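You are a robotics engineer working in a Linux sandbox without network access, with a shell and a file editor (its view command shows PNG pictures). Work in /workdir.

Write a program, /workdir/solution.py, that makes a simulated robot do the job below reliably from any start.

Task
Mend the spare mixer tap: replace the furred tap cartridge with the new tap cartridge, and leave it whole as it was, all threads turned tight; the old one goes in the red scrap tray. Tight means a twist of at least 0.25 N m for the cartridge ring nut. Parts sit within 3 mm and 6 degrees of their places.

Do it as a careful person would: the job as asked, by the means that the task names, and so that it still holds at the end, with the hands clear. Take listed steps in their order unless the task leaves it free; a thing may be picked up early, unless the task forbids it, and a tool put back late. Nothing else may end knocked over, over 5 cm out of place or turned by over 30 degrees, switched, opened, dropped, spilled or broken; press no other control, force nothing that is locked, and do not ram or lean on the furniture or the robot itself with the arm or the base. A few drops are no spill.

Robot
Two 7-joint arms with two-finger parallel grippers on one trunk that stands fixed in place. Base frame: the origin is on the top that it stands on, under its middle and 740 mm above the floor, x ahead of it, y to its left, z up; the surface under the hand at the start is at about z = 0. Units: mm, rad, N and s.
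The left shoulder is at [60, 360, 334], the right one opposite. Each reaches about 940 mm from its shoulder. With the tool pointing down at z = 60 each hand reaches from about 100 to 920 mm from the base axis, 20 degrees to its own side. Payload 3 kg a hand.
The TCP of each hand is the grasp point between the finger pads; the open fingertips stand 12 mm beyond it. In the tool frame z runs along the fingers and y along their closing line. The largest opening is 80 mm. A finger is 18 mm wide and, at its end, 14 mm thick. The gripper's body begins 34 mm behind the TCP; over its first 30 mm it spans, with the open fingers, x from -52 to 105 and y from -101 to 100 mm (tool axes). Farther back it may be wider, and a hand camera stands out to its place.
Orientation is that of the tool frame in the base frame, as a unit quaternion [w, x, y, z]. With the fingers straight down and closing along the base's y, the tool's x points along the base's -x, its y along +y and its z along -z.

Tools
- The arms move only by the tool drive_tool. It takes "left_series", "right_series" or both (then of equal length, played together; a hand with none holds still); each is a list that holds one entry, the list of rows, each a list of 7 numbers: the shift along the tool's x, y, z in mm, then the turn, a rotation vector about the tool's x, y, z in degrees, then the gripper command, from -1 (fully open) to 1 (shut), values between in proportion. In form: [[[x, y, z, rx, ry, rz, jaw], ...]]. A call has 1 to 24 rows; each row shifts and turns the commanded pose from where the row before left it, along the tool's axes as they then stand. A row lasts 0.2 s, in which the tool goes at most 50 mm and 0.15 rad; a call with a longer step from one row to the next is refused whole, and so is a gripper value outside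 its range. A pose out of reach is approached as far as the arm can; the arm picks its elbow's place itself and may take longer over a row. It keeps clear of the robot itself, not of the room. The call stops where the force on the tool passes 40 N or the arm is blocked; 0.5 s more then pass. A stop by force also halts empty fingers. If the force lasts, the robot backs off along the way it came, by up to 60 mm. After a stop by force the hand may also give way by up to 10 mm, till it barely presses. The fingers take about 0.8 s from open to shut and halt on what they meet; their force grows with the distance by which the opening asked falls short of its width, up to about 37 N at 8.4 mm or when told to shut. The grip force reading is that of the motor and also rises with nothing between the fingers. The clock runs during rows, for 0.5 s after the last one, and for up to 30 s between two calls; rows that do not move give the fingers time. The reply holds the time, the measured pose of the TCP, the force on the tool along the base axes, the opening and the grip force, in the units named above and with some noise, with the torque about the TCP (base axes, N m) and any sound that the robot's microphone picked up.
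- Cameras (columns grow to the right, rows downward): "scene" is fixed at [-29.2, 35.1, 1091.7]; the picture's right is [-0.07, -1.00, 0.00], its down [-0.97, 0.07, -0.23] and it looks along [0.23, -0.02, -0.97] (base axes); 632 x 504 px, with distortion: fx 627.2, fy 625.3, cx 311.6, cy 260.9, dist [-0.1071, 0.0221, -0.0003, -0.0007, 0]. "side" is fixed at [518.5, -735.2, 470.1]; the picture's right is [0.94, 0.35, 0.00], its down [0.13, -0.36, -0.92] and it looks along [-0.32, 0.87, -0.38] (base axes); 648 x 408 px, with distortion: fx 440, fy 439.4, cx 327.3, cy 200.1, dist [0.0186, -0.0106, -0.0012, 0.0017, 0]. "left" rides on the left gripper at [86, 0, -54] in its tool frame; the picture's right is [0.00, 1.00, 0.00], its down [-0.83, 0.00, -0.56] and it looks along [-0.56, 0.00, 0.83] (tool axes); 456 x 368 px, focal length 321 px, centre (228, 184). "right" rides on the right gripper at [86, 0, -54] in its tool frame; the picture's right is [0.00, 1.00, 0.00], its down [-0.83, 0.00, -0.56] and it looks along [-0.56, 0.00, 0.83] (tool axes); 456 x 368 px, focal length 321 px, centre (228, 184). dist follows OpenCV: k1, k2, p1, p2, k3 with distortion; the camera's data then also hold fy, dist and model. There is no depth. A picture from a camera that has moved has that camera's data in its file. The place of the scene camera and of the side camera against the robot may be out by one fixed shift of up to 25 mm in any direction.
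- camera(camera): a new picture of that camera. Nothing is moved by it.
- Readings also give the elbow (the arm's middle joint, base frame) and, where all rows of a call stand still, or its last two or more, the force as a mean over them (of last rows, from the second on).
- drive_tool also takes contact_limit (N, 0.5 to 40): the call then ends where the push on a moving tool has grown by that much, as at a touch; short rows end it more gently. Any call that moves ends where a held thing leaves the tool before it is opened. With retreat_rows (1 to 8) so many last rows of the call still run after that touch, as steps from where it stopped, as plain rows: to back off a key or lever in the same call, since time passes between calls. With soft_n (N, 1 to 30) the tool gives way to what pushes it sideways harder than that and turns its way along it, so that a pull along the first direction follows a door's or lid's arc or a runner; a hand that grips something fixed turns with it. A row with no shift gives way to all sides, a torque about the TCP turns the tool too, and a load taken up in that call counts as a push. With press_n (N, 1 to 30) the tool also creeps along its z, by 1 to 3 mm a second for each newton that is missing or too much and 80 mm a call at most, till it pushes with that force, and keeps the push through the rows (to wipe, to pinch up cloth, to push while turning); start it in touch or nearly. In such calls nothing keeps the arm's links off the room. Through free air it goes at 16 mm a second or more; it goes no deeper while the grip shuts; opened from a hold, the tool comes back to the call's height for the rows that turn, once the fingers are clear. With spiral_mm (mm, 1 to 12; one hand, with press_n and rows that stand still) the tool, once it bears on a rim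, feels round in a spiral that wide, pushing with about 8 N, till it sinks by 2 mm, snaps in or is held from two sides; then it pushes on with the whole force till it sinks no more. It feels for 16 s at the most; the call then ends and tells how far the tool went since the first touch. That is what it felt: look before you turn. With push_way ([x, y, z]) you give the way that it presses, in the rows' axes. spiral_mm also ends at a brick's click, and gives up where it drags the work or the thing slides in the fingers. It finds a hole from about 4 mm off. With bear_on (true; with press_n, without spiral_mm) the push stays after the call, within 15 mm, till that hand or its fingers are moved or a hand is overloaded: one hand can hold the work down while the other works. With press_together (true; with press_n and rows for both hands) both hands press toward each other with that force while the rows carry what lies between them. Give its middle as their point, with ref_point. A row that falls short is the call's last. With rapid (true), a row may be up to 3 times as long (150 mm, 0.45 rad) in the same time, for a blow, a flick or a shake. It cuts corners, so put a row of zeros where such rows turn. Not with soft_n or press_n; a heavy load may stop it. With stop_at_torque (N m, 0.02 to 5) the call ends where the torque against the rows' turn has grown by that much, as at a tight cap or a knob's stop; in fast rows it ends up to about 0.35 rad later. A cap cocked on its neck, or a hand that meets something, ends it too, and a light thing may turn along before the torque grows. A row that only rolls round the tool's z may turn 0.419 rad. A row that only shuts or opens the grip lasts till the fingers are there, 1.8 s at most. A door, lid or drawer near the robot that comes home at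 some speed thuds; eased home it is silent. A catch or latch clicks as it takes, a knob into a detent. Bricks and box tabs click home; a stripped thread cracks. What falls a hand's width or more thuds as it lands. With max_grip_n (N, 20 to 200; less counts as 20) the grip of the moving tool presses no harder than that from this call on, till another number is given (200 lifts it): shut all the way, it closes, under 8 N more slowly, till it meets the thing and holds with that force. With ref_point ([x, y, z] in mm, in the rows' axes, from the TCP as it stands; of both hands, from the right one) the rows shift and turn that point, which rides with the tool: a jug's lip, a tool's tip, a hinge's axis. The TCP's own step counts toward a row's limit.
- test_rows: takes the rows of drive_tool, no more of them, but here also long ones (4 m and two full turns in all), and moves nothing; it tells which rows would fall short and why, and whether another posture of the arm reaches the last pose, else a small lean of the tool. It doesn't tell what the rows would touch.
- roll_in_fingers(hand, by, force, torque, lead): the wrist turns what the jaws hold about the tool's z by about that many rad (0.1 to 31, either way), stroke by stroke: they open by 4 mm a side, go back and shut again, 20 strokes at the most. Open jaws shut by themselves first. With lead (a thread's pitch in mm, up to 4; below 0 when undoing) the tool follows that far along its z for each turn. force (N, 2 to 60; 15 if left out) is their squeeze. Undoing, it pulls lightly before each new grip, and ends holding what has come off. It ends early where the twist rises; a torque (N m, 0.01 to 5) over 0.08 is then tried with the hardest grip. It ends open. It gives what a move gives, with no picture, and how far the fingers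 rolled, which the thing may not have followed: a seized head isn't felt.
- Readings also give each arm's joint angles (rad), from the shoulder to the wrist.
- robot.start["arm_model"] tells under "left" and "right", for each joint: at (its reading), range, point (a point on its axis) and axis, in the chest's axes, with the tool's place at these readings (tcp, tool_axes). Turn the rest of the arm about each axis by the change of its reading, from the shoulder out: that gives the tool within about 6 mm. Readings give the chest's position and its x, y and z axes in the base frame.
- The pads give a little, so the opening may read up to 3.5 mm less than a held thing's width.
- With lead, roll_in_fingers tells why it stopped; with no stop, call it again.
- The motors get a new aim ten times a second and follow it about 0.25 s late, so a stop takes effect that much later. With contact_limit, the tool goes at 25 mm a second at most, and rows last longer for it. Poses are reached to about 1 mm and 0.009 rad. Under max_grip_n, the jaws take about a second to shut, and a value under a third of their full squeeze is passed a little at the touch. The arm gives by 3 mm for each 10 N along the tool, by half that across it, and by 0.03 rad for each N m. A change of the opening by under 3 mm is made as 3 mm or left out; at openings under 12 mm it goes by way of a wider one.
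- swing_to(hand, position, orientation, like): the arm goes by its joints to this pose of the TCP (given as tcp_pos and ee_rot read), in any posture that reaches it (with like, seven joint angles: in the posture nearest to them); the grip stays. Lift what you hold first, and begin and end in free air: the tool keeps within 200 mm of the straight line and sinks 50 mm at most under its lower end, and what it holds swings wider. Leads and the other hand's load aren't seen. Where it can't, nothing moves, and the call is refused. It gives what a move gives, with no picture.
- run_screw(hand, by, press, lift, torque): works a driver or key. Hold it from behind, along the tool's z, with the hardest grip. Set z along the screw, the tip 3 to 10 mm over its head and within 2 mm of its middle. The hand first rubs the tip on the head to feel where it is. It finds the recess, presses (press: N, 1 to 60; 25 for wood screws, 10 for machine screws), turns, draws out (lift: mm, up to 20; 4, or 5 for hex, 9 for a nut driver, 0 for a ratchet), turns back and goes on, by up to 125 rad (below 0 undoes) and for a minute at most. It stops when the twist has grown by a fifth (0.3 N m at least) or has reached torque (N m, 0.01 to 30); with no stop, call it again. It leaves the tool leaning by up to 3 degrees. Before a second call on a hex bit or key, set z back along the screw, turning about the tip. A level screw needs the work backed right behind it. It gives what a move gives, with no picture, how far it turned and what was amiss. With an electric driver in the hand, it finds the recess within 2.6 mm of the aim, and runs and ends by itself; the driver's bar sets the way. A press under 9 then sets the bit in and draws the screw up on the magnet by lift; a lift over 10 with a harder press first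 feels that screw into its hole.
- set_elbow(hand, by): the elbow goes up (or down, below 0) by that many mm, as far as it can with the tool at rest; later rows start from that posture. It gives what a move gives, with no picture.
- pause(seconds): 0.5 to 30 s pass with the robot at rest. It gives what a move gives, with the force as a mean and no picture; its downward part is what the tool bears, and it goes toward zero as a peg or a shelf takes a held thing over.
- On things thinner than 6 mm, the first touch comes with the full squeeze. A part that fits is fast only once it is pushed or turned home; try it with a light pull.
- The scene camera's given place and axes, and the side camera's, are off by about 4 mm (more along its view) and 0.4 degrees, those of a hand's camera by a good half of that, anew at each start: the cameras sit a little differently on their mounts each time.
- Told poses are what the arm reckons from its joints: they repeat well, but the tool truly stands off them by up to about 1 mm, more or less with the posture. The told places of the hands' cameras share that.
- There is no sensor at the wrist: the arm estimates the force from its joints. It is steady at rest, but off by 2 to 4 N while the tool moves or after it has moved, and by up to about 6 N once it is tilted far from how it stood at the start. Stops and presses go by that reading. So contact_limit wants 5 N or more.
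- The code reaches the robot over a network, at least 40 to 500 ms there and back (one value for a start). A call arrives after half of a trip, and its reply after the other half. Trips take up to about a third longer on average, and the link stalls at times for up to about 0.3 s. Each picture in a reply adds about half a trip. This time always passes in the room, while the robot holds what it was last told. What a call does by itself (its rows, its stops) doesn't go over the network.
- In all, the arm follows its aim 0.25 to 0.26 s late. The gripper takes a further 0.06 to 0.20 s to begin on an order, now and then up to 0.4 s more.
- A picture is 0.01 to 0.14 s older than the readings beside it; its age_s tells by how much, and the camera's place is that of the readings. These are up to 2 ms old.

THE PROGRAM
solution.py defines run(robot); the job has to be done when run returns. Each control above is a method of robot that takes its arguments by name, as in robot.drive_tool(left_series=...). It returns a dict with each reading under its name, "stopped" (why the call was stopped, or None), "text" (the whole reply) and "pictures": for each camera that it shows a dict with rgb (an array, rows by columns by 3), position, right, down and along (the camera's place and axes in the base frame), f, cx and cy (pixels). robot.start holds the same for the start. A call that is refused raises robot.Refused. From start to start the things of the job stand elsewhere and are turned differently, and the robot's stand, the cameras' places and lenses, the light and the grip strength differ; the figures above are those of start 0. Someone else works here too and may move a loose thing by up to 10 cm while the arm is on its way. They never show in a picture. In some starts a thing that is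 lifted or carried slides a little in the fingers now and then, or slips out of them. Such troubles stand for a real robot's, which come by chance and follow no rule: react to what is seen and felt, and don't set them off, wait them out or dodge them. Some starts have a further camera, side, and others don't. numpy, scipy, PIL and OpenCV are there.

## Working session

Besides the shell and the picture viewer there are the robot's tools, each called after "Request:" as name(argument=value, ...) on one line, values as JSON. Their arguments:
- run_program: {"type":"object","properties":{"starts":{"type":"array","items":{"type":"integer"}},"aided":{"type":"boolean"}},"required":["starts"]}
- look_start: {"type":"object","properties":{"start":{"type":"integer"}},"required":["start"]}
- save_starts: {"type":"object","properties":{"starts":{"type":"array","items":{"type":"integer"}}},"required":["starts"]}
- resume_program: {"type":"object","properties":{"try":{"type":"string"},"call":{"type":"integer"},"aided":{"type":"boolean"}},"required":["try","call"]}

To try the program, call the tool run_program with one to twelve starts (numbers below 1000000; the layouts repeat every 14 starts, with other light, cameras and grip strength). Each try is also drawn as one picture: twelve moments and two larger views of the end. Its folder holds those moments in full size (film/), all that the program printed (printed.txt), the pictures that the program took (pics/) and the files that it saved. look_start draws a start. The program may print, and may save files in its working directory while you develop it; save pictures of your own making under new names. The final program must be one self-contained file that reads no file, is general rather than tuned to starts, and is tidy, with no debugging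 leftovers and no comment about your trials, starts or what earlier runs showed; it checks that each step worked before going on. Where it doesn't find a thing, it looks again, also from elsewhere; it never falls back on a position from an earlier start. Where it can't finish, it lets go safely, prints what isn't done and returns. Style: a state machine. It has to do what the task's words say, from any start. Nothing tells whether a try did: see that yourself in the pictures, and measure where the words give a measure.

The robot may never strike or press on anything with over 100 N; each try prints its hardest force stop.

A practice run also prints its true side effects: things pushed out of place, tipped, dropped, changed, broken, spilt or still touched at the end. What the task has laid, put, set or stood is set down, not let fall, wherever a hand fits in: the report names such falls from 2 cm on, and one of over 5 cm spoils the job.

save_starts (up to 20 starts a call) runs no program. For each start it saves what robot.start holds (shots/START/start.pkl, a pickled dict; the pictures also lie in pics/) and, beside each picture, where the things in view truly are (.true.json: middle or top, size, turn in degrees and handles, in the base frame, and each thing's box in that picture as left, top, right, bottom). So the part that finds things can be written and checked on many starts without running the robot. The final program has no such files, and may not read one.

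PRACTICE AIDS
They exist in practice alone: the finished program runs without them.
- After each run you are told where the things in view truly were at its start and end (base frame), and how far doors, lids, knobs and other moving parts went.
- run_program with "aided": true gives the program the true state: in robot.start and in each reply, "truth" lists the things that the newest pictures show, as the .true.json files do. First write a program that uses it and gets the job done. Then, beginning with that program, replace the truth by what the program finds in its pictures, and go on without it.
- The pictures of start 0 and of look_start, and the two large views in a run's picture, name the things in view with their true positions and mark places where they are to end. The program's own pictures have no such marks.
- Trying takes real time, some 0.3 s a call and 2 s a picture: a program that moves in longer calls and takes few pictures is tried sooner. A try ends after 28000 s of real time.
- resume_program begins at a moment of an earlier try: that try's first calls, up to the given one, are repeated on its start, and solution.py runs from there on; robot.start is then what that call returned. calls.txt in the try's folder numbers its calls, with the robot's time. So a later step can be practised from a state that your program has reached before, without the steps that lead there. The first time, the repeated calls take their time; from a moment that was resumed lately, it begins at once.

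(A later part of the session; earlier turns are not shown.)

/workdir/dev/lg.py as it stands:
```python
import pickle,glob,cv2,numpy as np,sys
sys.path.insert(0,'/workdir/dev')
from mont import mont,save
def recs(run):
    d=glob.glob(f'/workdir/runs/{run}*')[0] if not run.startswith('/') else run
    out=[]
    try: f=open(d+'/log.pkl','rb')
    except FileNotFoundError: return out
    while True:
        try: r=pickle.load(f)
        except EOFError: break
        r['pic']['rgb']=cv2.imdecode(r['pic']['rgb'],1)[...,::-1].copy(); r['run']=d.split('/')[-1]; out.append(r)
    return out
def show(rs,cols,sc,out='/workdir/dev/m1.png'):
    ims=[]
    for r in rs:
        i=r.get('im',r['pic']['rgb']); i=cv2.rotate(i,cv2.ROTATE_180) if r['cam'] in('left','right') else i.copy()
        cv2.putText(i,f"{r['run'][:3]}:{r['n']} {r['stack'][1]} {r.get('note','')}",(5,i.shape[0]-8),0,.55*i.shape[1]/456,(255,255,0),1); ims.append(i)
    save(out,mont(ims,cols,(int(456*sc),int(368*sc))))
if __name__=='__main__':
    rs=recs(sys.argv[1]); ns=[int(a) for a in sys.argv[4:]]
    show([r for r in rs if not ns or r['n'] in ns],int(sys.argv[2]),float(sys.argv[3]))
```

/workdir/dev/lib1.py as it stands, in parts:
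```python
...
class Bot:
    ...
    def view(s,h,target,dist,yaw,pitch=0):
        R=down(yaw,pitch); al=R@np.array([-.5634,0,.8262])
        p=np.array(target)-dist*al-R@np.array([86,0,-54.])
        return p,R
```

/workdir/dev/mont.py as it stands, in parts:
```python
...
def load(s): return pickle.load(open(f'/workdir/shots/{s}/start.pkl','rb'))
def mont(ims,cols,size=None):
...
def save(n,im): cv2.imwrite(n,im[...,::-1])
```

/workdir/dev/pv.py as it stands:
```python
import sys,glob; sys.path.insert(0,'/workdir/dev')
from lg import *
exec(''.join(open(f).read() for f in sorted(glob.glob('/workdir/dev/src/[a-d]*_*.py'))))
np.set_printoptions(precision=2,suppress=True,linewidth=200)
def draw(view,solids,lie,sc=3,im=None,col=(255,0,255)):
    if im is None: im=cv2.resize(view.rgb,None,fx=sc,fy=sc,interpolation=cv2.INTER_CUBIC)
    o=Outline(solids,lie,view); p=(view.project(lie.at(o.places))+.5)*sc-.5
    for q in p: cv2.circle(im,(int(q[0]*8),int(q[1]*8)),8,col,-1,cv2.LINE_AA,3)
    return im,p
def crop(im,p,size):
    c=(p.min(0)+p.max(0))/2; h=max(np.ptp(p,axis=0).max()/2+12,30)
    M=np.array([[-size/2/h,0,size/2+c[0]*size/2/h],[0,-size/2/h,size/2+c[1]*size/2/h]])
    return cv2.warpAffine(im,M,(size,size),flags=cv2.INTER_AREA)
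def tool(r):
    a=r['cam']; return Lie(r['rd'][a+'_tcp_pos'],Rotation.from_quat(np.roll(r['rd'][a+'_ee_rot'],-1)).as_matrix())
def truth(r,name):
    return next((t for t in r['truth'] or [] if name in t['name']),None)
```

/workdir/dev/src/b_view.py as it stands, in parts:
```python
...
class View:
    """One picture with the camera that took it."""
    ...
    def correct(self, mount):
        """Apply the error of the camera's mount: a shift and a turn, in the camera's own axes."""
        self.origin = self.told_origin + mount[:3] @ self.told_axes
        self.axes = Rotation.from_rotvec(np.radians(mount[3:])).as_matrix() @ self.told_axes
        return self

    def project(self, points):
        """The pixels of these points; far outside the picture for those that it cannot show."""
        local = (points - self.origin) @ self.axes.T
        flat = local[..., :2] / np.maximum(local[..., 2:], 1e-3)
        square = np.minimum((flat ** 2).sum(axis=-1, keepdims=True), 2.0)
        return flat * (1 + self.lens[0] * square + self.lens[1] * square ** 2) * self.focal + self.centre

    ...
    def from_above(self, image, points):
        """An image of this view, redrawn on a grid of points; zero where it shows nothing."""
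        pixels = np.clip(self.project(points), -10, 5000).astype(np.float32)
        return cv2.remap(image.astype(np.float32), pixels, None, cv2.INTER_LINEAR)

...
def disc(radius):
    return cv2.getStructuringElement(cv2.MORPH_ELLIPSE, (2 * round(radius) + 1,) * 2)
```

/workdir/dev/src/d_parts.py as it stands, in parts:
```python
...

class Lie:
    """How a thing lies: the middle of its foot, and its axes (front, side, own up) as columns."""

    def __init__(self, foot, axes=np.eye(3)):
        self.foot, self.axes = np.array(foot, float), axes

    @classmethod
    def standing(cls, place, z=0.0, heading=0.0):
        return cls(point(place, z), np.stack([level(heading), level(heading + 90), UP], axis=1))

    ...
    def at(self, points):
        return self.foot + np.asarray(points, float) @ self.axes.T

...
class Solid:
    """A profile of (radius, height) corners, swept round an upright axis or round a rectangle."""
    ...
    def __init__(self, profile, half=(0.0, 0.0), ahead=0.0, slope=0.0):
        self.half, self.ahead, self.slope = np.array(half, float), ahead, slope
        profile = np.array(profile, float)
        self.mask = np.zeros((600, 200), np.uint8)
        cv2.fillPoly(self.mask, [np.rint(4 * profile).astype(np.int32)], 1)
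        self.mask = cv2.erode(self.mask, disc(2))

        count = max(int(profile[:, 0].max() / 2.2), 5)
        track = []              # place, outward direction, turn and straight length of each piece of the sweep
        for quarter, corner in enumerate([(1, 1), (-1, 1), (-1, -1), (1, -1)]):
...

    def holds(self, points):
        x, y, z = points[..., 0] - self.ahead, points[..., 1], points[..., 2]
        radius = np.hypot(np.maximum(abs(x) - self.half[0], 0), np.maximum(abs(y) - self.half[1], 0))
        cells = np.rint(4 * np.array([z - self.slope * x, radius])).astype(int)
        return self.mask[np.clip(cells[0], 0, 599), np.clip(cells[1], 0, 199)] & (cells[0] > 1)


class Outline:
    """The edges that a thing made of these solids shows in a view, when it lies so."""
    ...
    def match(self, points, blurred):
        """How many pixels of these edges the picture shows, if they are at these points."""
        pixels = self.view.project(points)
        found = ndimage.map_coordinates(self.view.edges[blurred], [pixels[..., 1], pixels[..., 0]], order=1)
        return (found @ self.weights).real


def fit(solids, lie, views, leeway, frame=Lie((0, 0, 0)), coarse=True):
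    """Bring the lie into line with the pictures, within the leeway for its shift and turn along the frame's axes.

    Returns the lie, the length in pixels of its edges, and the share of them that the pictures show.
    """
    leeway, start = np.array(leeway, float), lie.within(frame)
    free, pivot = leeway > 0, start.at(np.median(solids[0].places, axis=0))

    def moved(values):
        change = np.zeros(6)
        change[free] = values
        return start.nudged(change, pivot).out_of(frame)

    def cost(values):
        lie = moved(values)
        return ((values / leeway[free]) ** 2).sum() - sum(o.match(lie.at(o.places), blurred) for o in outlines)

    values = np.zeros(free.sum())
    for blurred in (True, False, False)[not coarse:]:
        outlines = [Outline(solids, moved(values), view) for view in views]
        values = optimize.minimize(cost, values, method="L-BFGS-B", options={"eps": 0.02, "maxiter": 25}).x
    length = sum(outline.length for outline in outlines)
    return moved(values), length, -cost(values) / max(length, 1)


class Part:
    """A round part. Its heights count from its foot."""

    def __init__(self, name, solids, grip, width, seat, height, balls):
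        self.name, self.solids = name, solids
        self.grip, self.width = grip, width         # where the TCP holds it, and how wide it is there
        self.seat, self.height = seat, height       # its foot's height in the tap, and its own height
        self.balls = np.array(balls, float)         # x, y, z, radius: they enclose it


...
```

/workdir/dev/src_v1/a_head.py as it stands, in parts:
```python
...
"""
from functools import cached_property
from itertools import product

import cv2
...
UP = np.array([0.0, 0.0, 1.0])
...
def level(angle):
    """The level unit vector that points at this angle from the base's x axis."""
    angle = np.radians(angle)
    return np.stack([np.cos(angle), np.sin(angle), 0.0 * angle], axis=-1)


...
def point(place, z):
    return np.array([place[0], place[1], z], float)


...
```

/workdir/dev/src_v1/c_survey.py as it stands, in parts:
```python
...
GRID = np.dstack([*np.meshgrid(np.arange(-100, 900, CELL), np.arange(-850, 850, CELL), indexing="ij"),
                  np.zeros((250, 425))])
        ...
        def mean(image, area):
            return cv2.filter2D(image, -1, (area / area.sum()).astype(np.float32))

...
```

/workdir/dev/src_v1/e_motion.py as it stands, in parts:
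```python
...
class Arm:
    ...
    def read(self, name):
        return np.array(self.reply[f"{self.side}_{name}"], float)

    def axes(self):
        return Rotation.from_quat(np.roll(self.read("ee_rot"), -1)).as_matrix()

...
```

View /workdir/dev/m1.png

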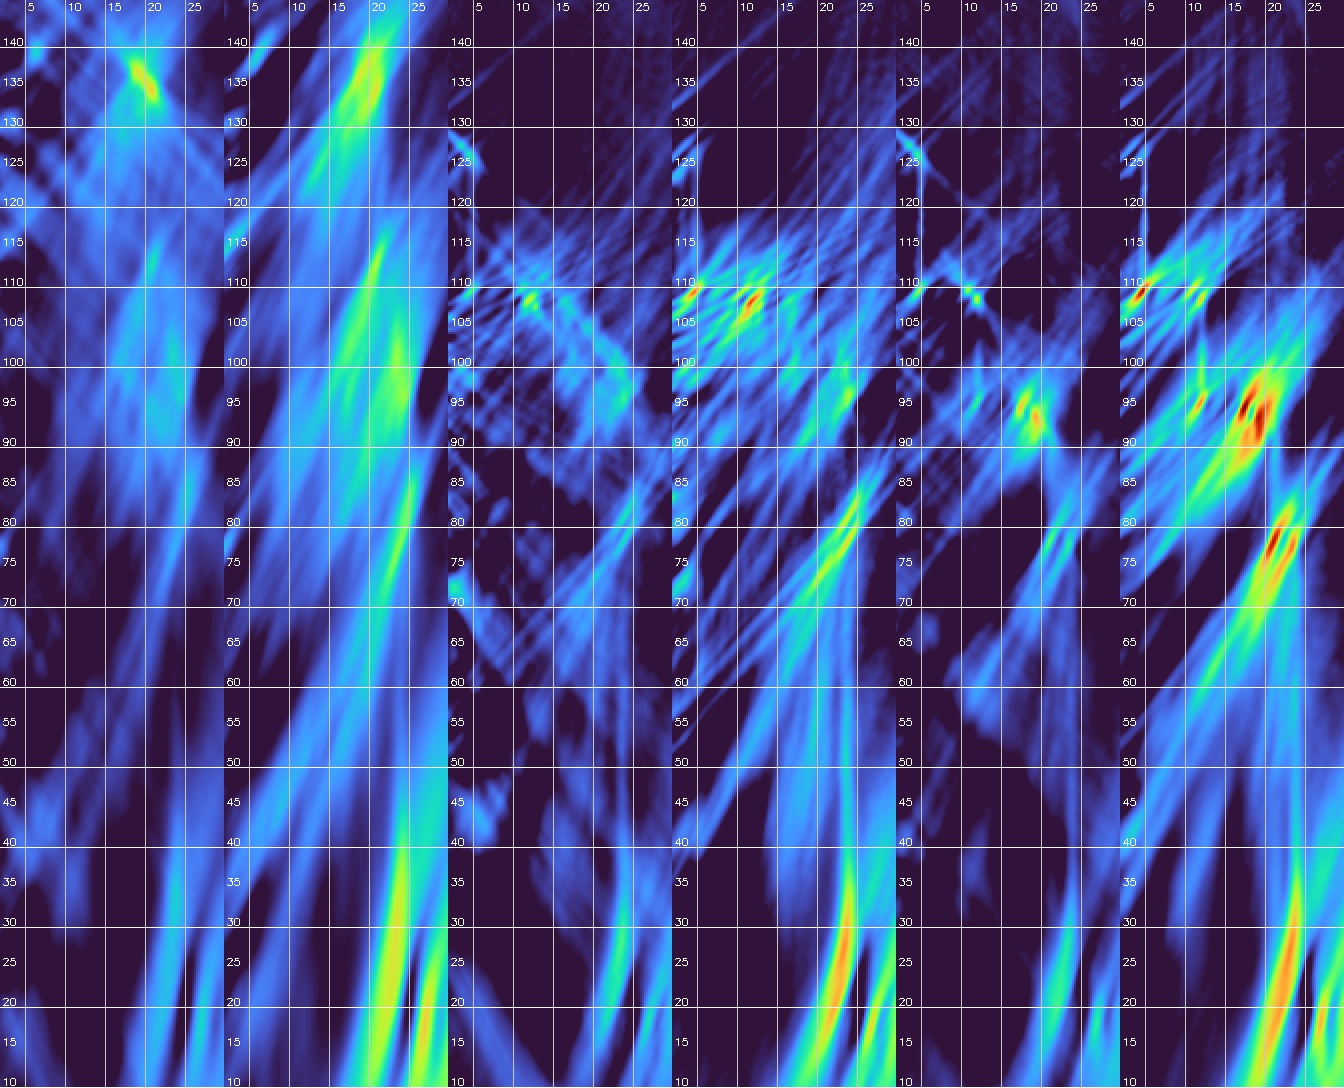

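```bash
cd /workdir/dev; cat > t10.py <<'E'
from pv import *
import pickle,time
M=pickle.load(open('mounts.pkl','rb'))
good=['024_start14','027_start33','027_start34','031_start35','027_start36','027_start28','027_start37','027_start39','024_start25','027_start38']
P=dict(pl=77,pw=56,ph=8,ql=48,qw=41,qr=10,qh=19.5,qf=3.5,fr=27,br=23.5,bh=79,tr=21,th=95,ti=18.5,
 cr=17.5,ch=35.5,cb=.5,kr=12,kh=49,sr=4.5,
 lr=21,lr0=21,lb=.3,lh=22,lr2=19.2,lh2=24.6,lt=27.5,hw=10,hl=89,h0=17,h1=24,hs=.1,hr=9,hf=2,
 nr=24.8,nh=12,nr1=23,nh1=17,nr2=17,nh2=24,ni=13,nt=25,nj=20,nb=.3,nk=21.5)
try: P.update(pickle.load(open('dims.pkl','rb')))
except FileNotFoundError: pass
def build(g,P):
    globals().update(P)
    if g=='tap': return [Solid([(0,qh),(fr,qh),(br,qh+5),(br,bh),(tr,bh),(tr,th),(ti,th),(ti,61),(0,61)]),
        Solid([(0,0),(1,0),(1,ph),(0,ph)],half=(pl-1,pw-1)),
        Solid([(0,ph),(qr,ph),(qr,qh-qf),(qr-qf*.23,qh-qf*.38),(qr-qf*.75,qh-qf*.03),(0,qh)],half=(ql-qr,qw-qr))]
    if g=='cart': return [Solid([(0,cb),(cr,cb),(cr,ch),(kr,ch),(kr,kh),(sr,kh),(sr,66),(sr*.75,67.5),(0,68)])]
    if g=='lever': return [Solid([(0,lb),(lr0,lb),(lr,lh),(lr2,lh2),(12,lt-.7),(0,lt)]),
        Solid([(0,h0),(hr-hf,h0),(hr,h0+hf),(hr,h1-hf),(hr-hf,h1),(0,h1)],half=((hl-10)/2-hr,max(hw-hr,0)),ahead=(hl+10)/2,slope=hs)]
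    if g=='nut': return [Solid([(nk,12),(nk,nb),(nr,nb),(nr,nh),(nr1,nh1),(nr2,nh2),(ni,nt),(ni,nj),(nk,12)])]
G={'tap':'pl pw ph ql qw qr qh qf fr br bh tr th ti','cart':'cr ch kr kh sr cb','lever':'lr lr0 lb lh lr2 lh2 lt hw hl h0 h1 hs hr','nut':'nr nh nr1 nh1 nr2 nh2 ni nt nj nb'}
P['h0'],P['h1']=P['h0']+0,P['h1']+0
V=[]   # run, view, shift, [(group, lie, free)]
for run in good:
    rs=[r for r in recs(run) if r['cam']!='scene']; side=rs[3]['cam']
    t=truth(rs[3],'ring nut'); tap=Lie.standing(t['centre'],0,truth(rs[3],'lever')['yaw']-90); n=0
    for r in rs:
        if r['cam']!=side: continue
        v=View(r['pic']); st=r['stack'][1:3]; o=r['rd'][side+'_opening']; it=[]
        on=lambda z: Lie.standing(tap.foot,z,tap.heading)
        if st[0]=='measure_tap': it=[('tap',tap),('lever',on(113.5))]
        elif st==['grip_on_tap','nut_off'] and o>60: it=[('tap',tap),('nut',on(84))]
        elif st==['grip_on_tap','old_out'] and o>40: it=[('tap',tap),('cart',on(61))]
        elif st[0] in('_loose','set_down'):
            for g,nm,h in(('cart','new',34),('nut','ring nut',13),('lever','lever',16)):
                t=truth(r,nm)
                if t and t['tilt']==0 and abs(t['centre'][2]-h)<1.5:
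                    c=np.array(t['centre']); l=Lie.standing(c-34*level(t['yaw']-90)*(g=='lever'),0,t['yaw']-90)
                    if np.linalg.norm((l.foot-tool(r).foot)[:2])<25: it=[(g,l)]
        if it: V.append(dict(run=run,v=v,sh=np.zeros(3),it=it))
print(len(V))
for k in M: M[k]=M[k]+[0,0,0,0,0,0]
def setcam(e): e['v'].correct(M[e['run']]); e['v'].origin=e['v'].origin+e['sh']
for e in V: e['sh']=np.array([0,0,1.3]); setcam(e)
def score(S,g,bl):
    s=0;n=0
    for e in V:
        for gg,l in e['it']:
            if gg==g: o=Outline(S,l,e['v']); s+=o.match(l.at(o.places),bl)-.2*o.length; n+=o.length
    return s,n
for rnd in range(4):
    t0=time.time(); bl=rnd==0
    for g in G:
        best,n=score(build(g,P),g,bl)
        for k in G[g].split():
            for step in ((2,1) if bl else (.8,.3) if rnd<3 else (.3,.15)):
                step*=.02 if k=='hs' else 1
                for sg in(1,-1):
                    moved=False
                    while True:
                        Q=dict(P);Q[k]+=sg*step
                        if Q['cb']<0 or Q['lb']<0 or Q['nb']<0 or Q['hr']>Q['hw']: break
                        s,n2=score(build(g,Q),g,bl)
                        if s<=best: break
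                        P,best,n,moved=Q,s,n2,True
                    if moved: break
        print(rnd,g,round(best/n+.2,3),{k:round(P[k],2) for k in G[g].split()} if rnd in(0,3) else '',flush=True)
    S={g:build(g,P) for g in G}
    for run in good:
        E=[e for e in V if e['run']==run]; O=[[(Outline(S[g],l,e['v']),l) for g,l in e['it']] for e in E]; O=[[(o,l.at(o.places)) for o,l in oo] for oo in O]
        def c1(m):
            M[run]=m; [setcam(e) for e in E]
            return ((m/[2,2,2,.25,.25,.25])**2).sum()*5-sum(o.match(p,bl) for oo in O for o,p in oo)
        c1(optimize.minimize(c1,M[run],method='L-BFGS-B',options=dict(eps=.02,maxiter=20)).x)
        for e,oo in zip(E,O):
            def c2(s):
                e['sh']=s; setcam(e); return (s**2).sum()*8-sum(o.match(p,bl) for o,p in oo)
            c2(optimize.minimize(c2,e['sh'],method='L-BFGS-B',options=dict(eps=.02,maxiter=20)).x)
    print('sh',np.mean([e['sh'] for e in V],0),np.std([e['sh'] for e in V],0),'mount',np.mean([M[r] for r in good],0),time.time()-t0,flush=True)
    pickle.dump(P,open('dims.pkl','wb'))
ims=[]
for g in G:
    c=[(e,l) for e in V for gg,l in e['it'] if gg==g]
    for e,l in c[2::len(c)//4][:4]:
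        im,p=draw(e['v'],S[g],l,4); ims.append(crop(im,p,390))
save('m1.png',mont(ims,4))
E
timeout 570 python3 t10.py
```

```text
165
0 tap 0.287 {'pl': 80, 'pw': 59, 'ph': 6, 'ql': 49, 'qw': 45, 'qr': 12, 'qh': 17.5, 'qf': 3.5, 'fr': 28, 'br': 22.5, 'bh': 77, 'tr': 22, 'th': 97, 'ti': -0.5}
0 cart 0.329 {'cr': 17.5, 'ch': 35.5, 'kr': 12, 'kh': 49, 'sr': 4.5, 'cb': 8.5}
0 lever 0.312 {'lr': 20, 'lr0': 21, 'lb': 0.3, 'lh': 23, 'lr2': 19.2, 'lh2': 22.6, 'lt': 29.5, 'hw': 11, 'hl': 91, 'h0': 22, 'h1': 27, 'hs': 0.12, 'hr': 11}
0 nut 0.267 {'nr': 24.8, 'nh': 8, 'nr1': 23, 'nh1': 15, 'nr2': 17, 'nh2': 24, 'ni': 13, 'nt': 25, 'nj': 26, 'nb': 0.3}
sh [-0.02  0.25  0.57] [0.42 0.41 0.44] mount [ 0.19 -1.11  0.22  0.14 -0.12  0.03] 37.2988440990448
1 tap 0.438 
1 cart 0.542 
1 lever 0.441 
1 nut 0.369 
sh [-0.02  0.23  0.74] [0.5  0.48 0.47] mount [ 0.13 -1.05  0.18  0.12 -0.13  0.04] 32.270343542099
2 tap 0.452 
2 cart 0.555 
2 lever 0.473 
2 nut 0.387 
sh [0.   0.26 0.64] [0.53 0.5  0.53] mount [ 0.1  -1.04  0.2   0.12 -0.14  0.02] 28.294517517089844
3 tap 0.455 {'pl': 78.9, 'pw': 58.7, 'ph': 6.45, 'ql': 49.3, 'qw': 44.7, 'qr': 11.7, 'qh': 17.15, 'qf': 3.8, 'fr': 29.95, 'br': 22.8, 'bh': 77.3, 'tr': 22.95, 'th': 101.65, 'ti': 0.0}
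3 cart 0.556 {'cr': 17.5, 'ch': 35.15, 'kr': 12, 'kh': 48.35, 'sr': 4.8, 'cb': 9.8}
3 lever 0.487 {'lr': 20.45, 'lr0': 20.7, 'lb': 0.3, 'lh': 22.4, 'lr2': 20.45, 'lh2': 22.3, 'lt': 30.0, 'hw': 10.7, 'hl': 88.15, 'h0': 22.85, 'h1': 26.8, 'hs': 0.13, 'hr': 10.7}
3 nut 0.395 {'nr': 24.8, 'nh': 8.6, 'nr1': 24.1, 'nh1': 15, 'nr2': 17, 'nh2': 23.7, 'ni': 12.55, 'nt': 24.2, 'nj': 25.55, 'nb': 0.0}
sh [-0.01  0.26  0.65] [0.53 0.5  0.52] mount [ 0.1  -1.04  0.2   0.12 -0.14  0.02] 30.26228904724121<string>:37: RuntimeWarning: invalid value encountered in divide
```

View /workdir/dev/m1.png

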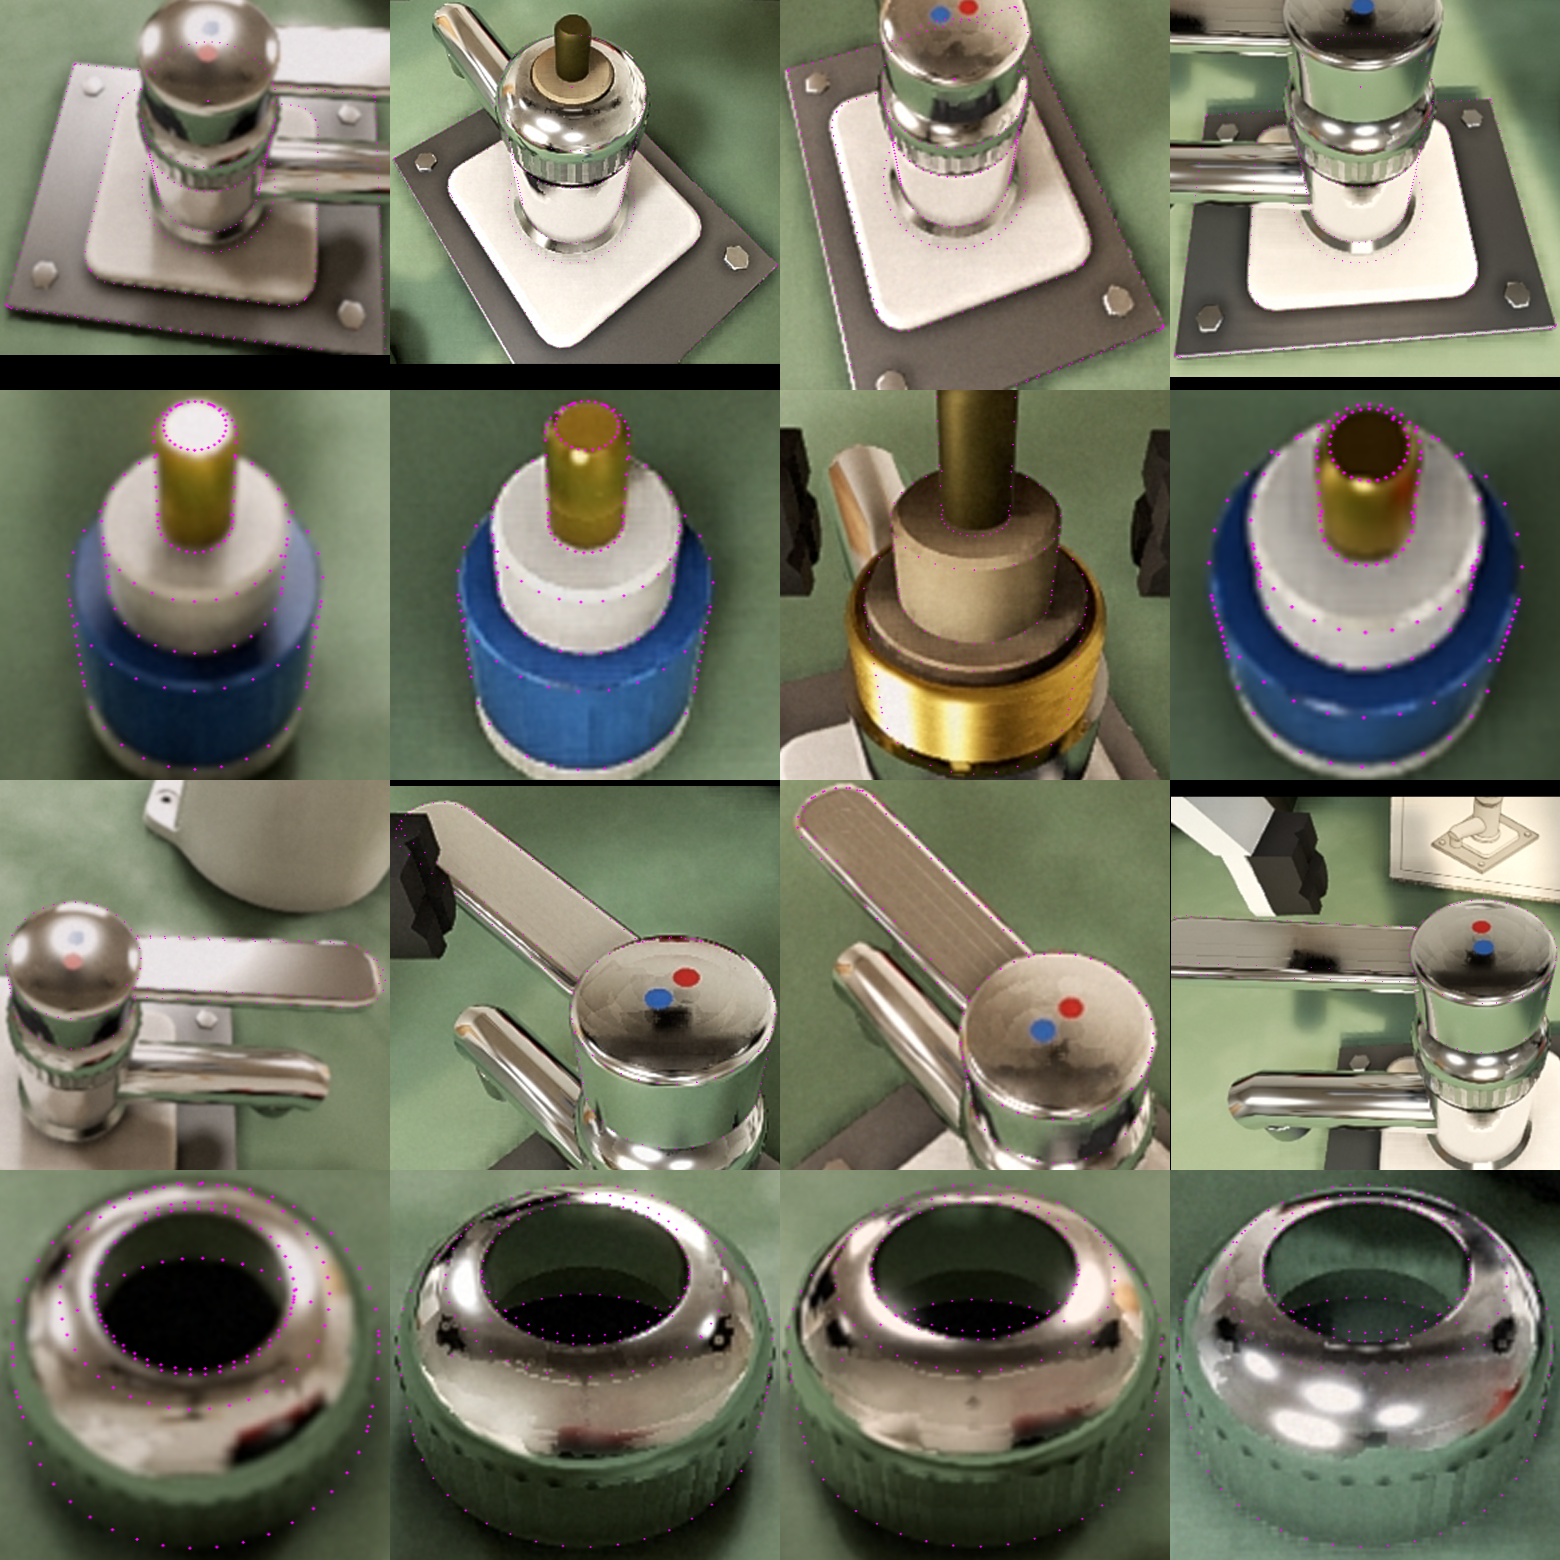

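```bash
cd /workdir/dev; python3 - <<'E'
s=open('src/d_parts.py').read()
s=s.replace('''    def holds(self, points):
        x, y, z = points[..., 0] - self.ahead, points[..., 1], points[..., 2]
''','''    def lifted(self, height):
        solid = copy(self)
        solid.places, solid.base = self.places + height * UP, height
        return solid

    def holds(self, points):
        x, y, z = points[..., 0] - self.ahead, points[..., 1], points[..., 2] - self.base
''').replace("self.half, self.ahead, self.slope = np.array(half, float), ahead, slope","self.half, self.ahead, self.slope, self.base = np.array(half, float), ahead, slope, 0.0")
open('src/d_parts.py','w').write(s)
s=open('src/a_head.py').read()
s=s.replace("from functools import","from copy import copy\nfrom functools import")
open('src/a_head.py','w').write(s)
s=open('t10.py').read()
s=s.replace("def build(g,P):\n","""P.update(th=95,ti=18.5,tr=21.5,bh=78.5,br=23.2,fr=27,cb=.3,cw=9.8,cf=17.0,nj=14,nh=11,nr1=23.6,nh1=16,nr3=21,nh3=20.5,lr2=19.2,lh2=24.2,lt=27.5,lh=22,hf=1.5,nk=21.5,nm=12,fh=4)
def build(g,P):
""")
s=s.replace("(br,qh+5)","(br,qh+fh)").replace("(0,cb),(cr,cb),(cr,ch)","(0,cb),(cf,cb),(cf,cw),(cr,cw+.01),(cr,ch)").replace("(nk,12),(nk,nb),(nr,nb),(nr,nh),(nr1,nh1),(nr2,nh2),(ni,nt),(ni,nj),(nk,12)","(nk,nj),(nk,nb),(nr,nb),(nr,nh),(nr1,nh1),(nr3,nh3),(nr2,nh2),(ni,nt),(ni,nj),(nk,nj),(nk,nj-1)")
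s=s.replace("'cart':'cr ch kr kh sr cb'","'cart':'cr ch kr kh sr cw cf'").replace("nr nh nr1 nh1 nr2 nh2 ni nt nj nb","nr nr1 nr3 nh2 ni nt nj").replace("lr lr0 lb lh lr2 lh2 lt hw","lr lr0 lh lh2 hw").replace("fr br","fr fh br")
s=s.replace("it=[('tap',tap),('lever',on(113.5))]","it=[((('tap',0),('lever',113.5),('nut',84),('cart',61)),tap)]").replace("it=[('tap',tap),('nut',on(84))]","it=[((('tap',0),('nut',84),('cart',61)),tap)]").replace("it=[('tap',tap),('cart',on(61))]","it=[((('tap',0),('cart',61)),tap)]").replace("it=[(g,l)]","it=[(((g,0),),l)]")
s=s.replace("""            if gg==g: o=Outline(S,l,e['v'])""","""            if g in dict(gg): o=Outline(asm(gg,{**SS,g:S}),l,e['v'])""").replace("def score(","asm=lambda gg,S:[s.lifted(z) for g,z in gg for s in S[g]]\nSS={g:build(g,P) for g in G}\ndef score(")
s=s.replace("Outline(S[g],l,e['v']),l) for g,l","Outline(asm(g,S),l,e['v']),l) for g,l").replace("    S={g:build(g,P) for g in G}\n    for run","    S=SS={g:build(g,P) for g in G}\n    for run")
s=s.replace("for rnd in range(4):","for rnd in range(0,4):").replace("bl=rnd==0\n    for g in G:","bl=rnd==0\n    for g in G if rnd>1 else ():").replace("np.array([0,0,1.3])","np.array([0,0,.7])").replace("(.8,.3) if rnd<3 else (.3,.15)","(.5,) if rnd<3 else (.2,)").replace("dump(P,open('dims.pkl'","dump((P,M),open('dims2.pkl'")
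s=s[:s.index("ims=[]")]
open('t11.py','w').write(s)
E
timeout 578 python3 t11.py 2>&1 | tail -8
```

```text
2 lever 0.483 
2 nut 0.488 
sh [0.   0.16 0.34] [0.55 0.46 0.45] mount [-0.06 -0.49 -0.21  0.03 -0.19  0.05] 49.94072723388672
3 tap 0.503 {'pl': 78.9, 'pw': 58.7, 'ph': 6.45, 'ql': 49.3, 'qw': 44.9, 'qr': 11.9, 'qh': 18.05, 'qf': 5.1, 'fr': 26.8, 'fh': 4, 'br': 23.2, 'bh': 78.2, 'tr': 20.5, 'th': 94.5, 'ti': 19.0}
3 cart 0.503 {'cr': 17.3, 'ch': 34.95, 'kr': 12, 'kh': 48.35, 'sr': 4.8, 'cw': 9.1, 'cf': 17.4}
3 lever 0.486 {'lr': 19.95, 'lr0': 20.7, 'lh': 22.7, 'lh2': 24.2, 'hw': 10.7, 'hl': 88.15, 'h0': 23.85, 'h1': 26.8, 'hs': 0.12, 'hr': 10.7}
3 nut 0.485 {'nr': 24.6, 'nr1': 23.6, 'nr3': 20.5, 'nh2': 24.0, 'ni': 12.55, 'nt': 24.2, 'nj': 13.5}
sh [-0.01  0.18  0.33] [0.56 0.44 0.44] mount [-0.06 -0.49 -0.21  0.03 -0.19  0.05] 57.757665157318115
```

```bash
cd /workdir/dev; python3 - <<'E'
s=open('src/d_parts.py').read()
i=s.index('class Part:')
s=s[:i]+'''def search(solids, lies, view, span, leeway):
    """Try each of these lies at level shifts within the span; fit the likeliest, and return the best fit."""
    steps = np.arange(-span, span + 1, 2.5)
    shifts = np.array([(x, y, 0) for x, y in product(steps, steps)])
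    likely = []
    for lie in lies:
        outline = Outline(solids, lie, view)
        gains = outline.match(lie.at(outline.places) + shifts[:, None], True) - CHANCE / 2 * outline.length
        likely.append((gains.max(), Lie(lie.foot + shifts[gains.argmax()], lie.axes)))
    likely.sort(key=lambda item: -item[0])
    return max((fit(solids, lie, [view], leeway) for _, lie in likely[:5]), key=Fit.gain)


class Part:
    """A round part. Its heights count from its foot."""

    def __init__(self, name, solids, grip, width, seat, balls, falls):
        self.name, self.solids = name, solids
        self.grip, self.width, self.seat = grip, width, seat    # TCP's height and width there; height in the tap
        self.balls = np.array(balls, float)                     # x, y, z, radius: they enclose it
        self.falls = falls                                      # how else it may rest: roll, dip, headings
        self.middle = self.balls[0, :3]
        self.skin = np.vstack([solid.places for solid in solids])

    def rests(self, place, z=0.0, fallen=True):
        """The ways in which it may rest at a place, on a level surface at height z."""
        for roll, dip, count in [(0, 0, 48 if len(self.solids) > 1 else 1)] + self.falls * fallen:
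            for heading in np.arange(count) * 360 / count:
                lie = Lie((0, 0, 0), Rotation.from_euler("xyz", [roll, dip, heading], degrees=True).as_matrix())
                yield Lie(point(place - lie.at(self.middle), z - lie.at(self.skin)[:, 2].min()), lie.axes)


TAP = [Solid([(0, 18), (26.8, 18), (23.2, 22), (23.2, 78.2), (20.5, 78.2), (20.5, 94.5), (19, 94.5), (19, 61), (0, 61)]),
       Solid([(0, 0), (1, 0), (1, 6.5), (0, 6.5)], half=(77.9, 57.7)),
       Solid([(0, 6.5), (11.9, 6.5), (11.9, 13), (10.7, 16.1), (8.1, 17.9), (0, 18)], half=(37.4, 33))]
CARTRIDGE = [(17.4, 35), (12, 35), (12, 48.4), (4.8, 48.4), (4.8, 66), (3.6, 67.5), (0, 68)]
LEVER = Part("lever",
             [Solid([(0, 0), (20.7, 0), (20.2, 22.7), (19.2, 24.2), (12, 26.8), (0, 27.5)]),
              Solid([(0, 22.5), (9.2, 22.5), (10.7, 24), (10.7, 25.3), (9.2, 26.8), (0, 26.8)],
                    half=(28.4, 0), ahead=49.1, slope=0.12)],
             14.3, 42.0, 113.5, [(0, 0, 14, 24), (38, 0, 24, 13), (58, 0, 26, 13), (78, 0, 28, 13)],
             [(180, -3, 48), (90, 7, 48), (-90, 7, 48)])
NUT = Part("ring nut",
           [Solid([(21.5, 13.5), (21.5, 0), (24.7, 0), (24.7, 11), (23.6, 16), (20.5, 20.5), (17, 24), (12.5, 24.3),
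                   (12.5, 13.5), (21.5, 13.5), (21.5, 13)])],
           13.3, 49.5, 84.0, [(0, 0, 12, 27)], [(180, 0, 1), (90, 0, 24)])
OLD = Part("old cartridge", [Solid([(0, 0), (17.4, 0)] + CARTRIDGE)],
           50.8, 23.5, 61.0, [(0, 0, 18, 23), (0, 0, 48, 20)], [(90, 0, 36)])
NEW = Part("new cartridge", [Solid([(0, 0), (17.3, 0), (17.3, 9.1), (17.4, 9.1)] + CARTRIDGE)],
           50.8, 23.5, 61.0, OLD.balls, OLD.falls)
MOUTH, STEM_TOP, LEVER_TOP = 95.0, 129.0, 145.0
THREAD_PITCH, THREAD_LENGTH = 1.5, 4.5


def assembly(parts):
    return TAP + [solid.lifted(part.seat) for part in parts for solid in part.solids]


'''
s=s.replace('''def fit(solids''','''class Fit(NamedTuple):
    """A lie, the length in pixels of its edges, and the share of them that the pictures show."""
    lie: Lie
    length: float
    share: float

    def gain(self):
        return self.length * (self.share - CHANCE)


def fit(solids''').replace('''within the leeway for its shift and turn along the frame's axes.

    Returns the lie, the length in pixels of its edges, and the share of them that the pictures show.
    """''','''within the leeway for its shift and turn along the frame's axes."""''').replace("return moved(values), length, -cost(values) / max(length, 1)","return Fit(moved(values), length, -cost(values) / max(length, 1))").replace("class Lie:","CHANCE = 0.2            # the share of its edges that a thing may seem to show where it is not\n\n\nclass Lie:")
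open('src/d_parts.py','w').write(s)
s=open('src/a_head.py').read()
s=s.replace("from itertools import product","from itertools import product\nfrom typing import NamedTuple")
open('src/a_head.py','w').write(s)
s=open('src/c_survey.py').read()
s=s.rstrip('\n')+'''


def spot_loose(view, near, span):
    """Places within the span where something small lies on the table, the likeliest first."""
    points = GRID + 15 * UP
    table, other = view.from_above(view.table, points), view.from_above(~view.table, points)
    ring = disc(16) - np.pad(disc(10), 6)
    inner, around, shown = (cv2.filter2D(image, -1, area / area.sum())
                            for image, area in ((other, disc(4)), (table, ring), (table + other, ring)))
    distance = np.linalg.norm(GRID - point(near, 0), axis=2)
    score = cv2.GaussianBlur(inner * around / np.maximum(shown, 0.3), (0, 0), 1.2)
    peaks = (score == ndimage.maximum_filter(score, 9)) & (score > 0.25) & (distance < span)
    return GRID[peaks][np.argsort((distance / span / 3 - score)[peaks])]


'''
open('src/c_survey.py','w').write(s)
E
cat > t12.py <<'E'
from pv import *
import pickle,time
M=pickle.load(open('dims2.pkl','rb'))[1]
NM={LEVER:'mixer lever',NUT:'ring nut',OLD:'furred',NEW:'new tap'}
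def centre(part,l): return l.at((34,0,16) if part is LEVER else (0,0,12.5) if part is NUT else (0,0,34))
ims=[]
for d in sorted(glob.glob('../runs/0[23]*')+glob.glob('../runs/019*')):
    run=d.split('/')[-1]; seen=set()
    for r in recs(run):
        if r['cam']=='scene': continue
        v=None
        for part,nm in NM.items():
            t=truth(r,nm)
            if not t or t['centre'][2]>45 or t['tilt']<20: continue
            v=View(r['pic']).correct(M.get(run,np.zeros(6))); p=v.project(np.array(t['centre']))
            key=(nm,tuple(np.round(tool(r).foot/30)))
            if not(20<p[0]<436 and 20<p[1]<330) or key in seen: continue
            seen.add(key); t0=time.time()
            S=spot_loose(v,t['centre'],150)[:4]
            F=[search(part.solids,part.rests(s),v,20,(9,9,0,0,0,9)) for s in S]
            if not F: print(run,r['n'],nm,'nothing'); continue
            f=max(F,key=Fit.gain)
            print(run,r['n'],nm,t['tilt'],'tilt',round(f.lie.tilt),'err',centre(part,f.lie)-t['centre'],round(f.length),[round(x.share,2) for x in F],round(time.time()-t0,1))
            im,p=draw(v,part.solids,f.lie,4); ims.append(crop(im,p,260))
save('m1.png',mont(ims[:24],6))
E
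timeout 570 python3 t12.py
```

```text
019_start14 57 mixer lever 90 tilt 90 err [ 7.23  1.4  -0.46] 647 [np.float64(0.42), np.float64(0.32), np.float64(0.4), np.float64(0.34)] 5.3
019_start14 62 mixer lever 90 tilt 90 err [ 4.04  1.04 -0.46] 711 [np.float64(0.33), np.float64(0.42), np.float64(0.32)] 3.7
024_start14 186 new tap 90 tilt 90 err [-1.46 -1.06  0.29] 530 [np.float64(0.55), np.float64(0.29)] 1.0
027_start39 144 ring nut 180 tilt 90 err [ 63.5  -14.6   11.64] 229 [np.float64(0.19)] 0.5
027_start39 151 ring nut 180 tilt 90 err [27.4  15.29 11.64] 354 [np.float64(0.45), np.float64(0.2), np.float64(0.36), np.float64(0.4)] 1.7
027_start39 153 ring nut 180 tilt 90 err [ 31.61 113.11  11.64] 306 [np.float64(0.34), np.float64(0.55), np.float64(0.63), np.float64(0.17)] 1.6
027_start39 157 ring nut 180 tilt 180 err [-1.64  2.26 -1.2 ] 466 [np.float64(0.36), np.float64(0.18), np.float64(0.39), np.float64(0.21)] 1.8
027_start39 173 ring nut 180 tilt 90 err [-62.52 -50.5   11.64] 360 [np.float64(0.23), np.float64(0.29)] 0.8
027_start39 220 ring nut 180 tilt 90 err [ 73.41 -19.4   11.64] 375 [np.float64(0.39), np.float64(0.32)] 0.8
027_start39 253 ring nut 180 tilt 180 err [ 0.22 -0.44 -1.2 ] 667 [np.float64(0.41), np.float64(0.43), np.float64(0.48), np.float64(0.48)] 1.5
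```

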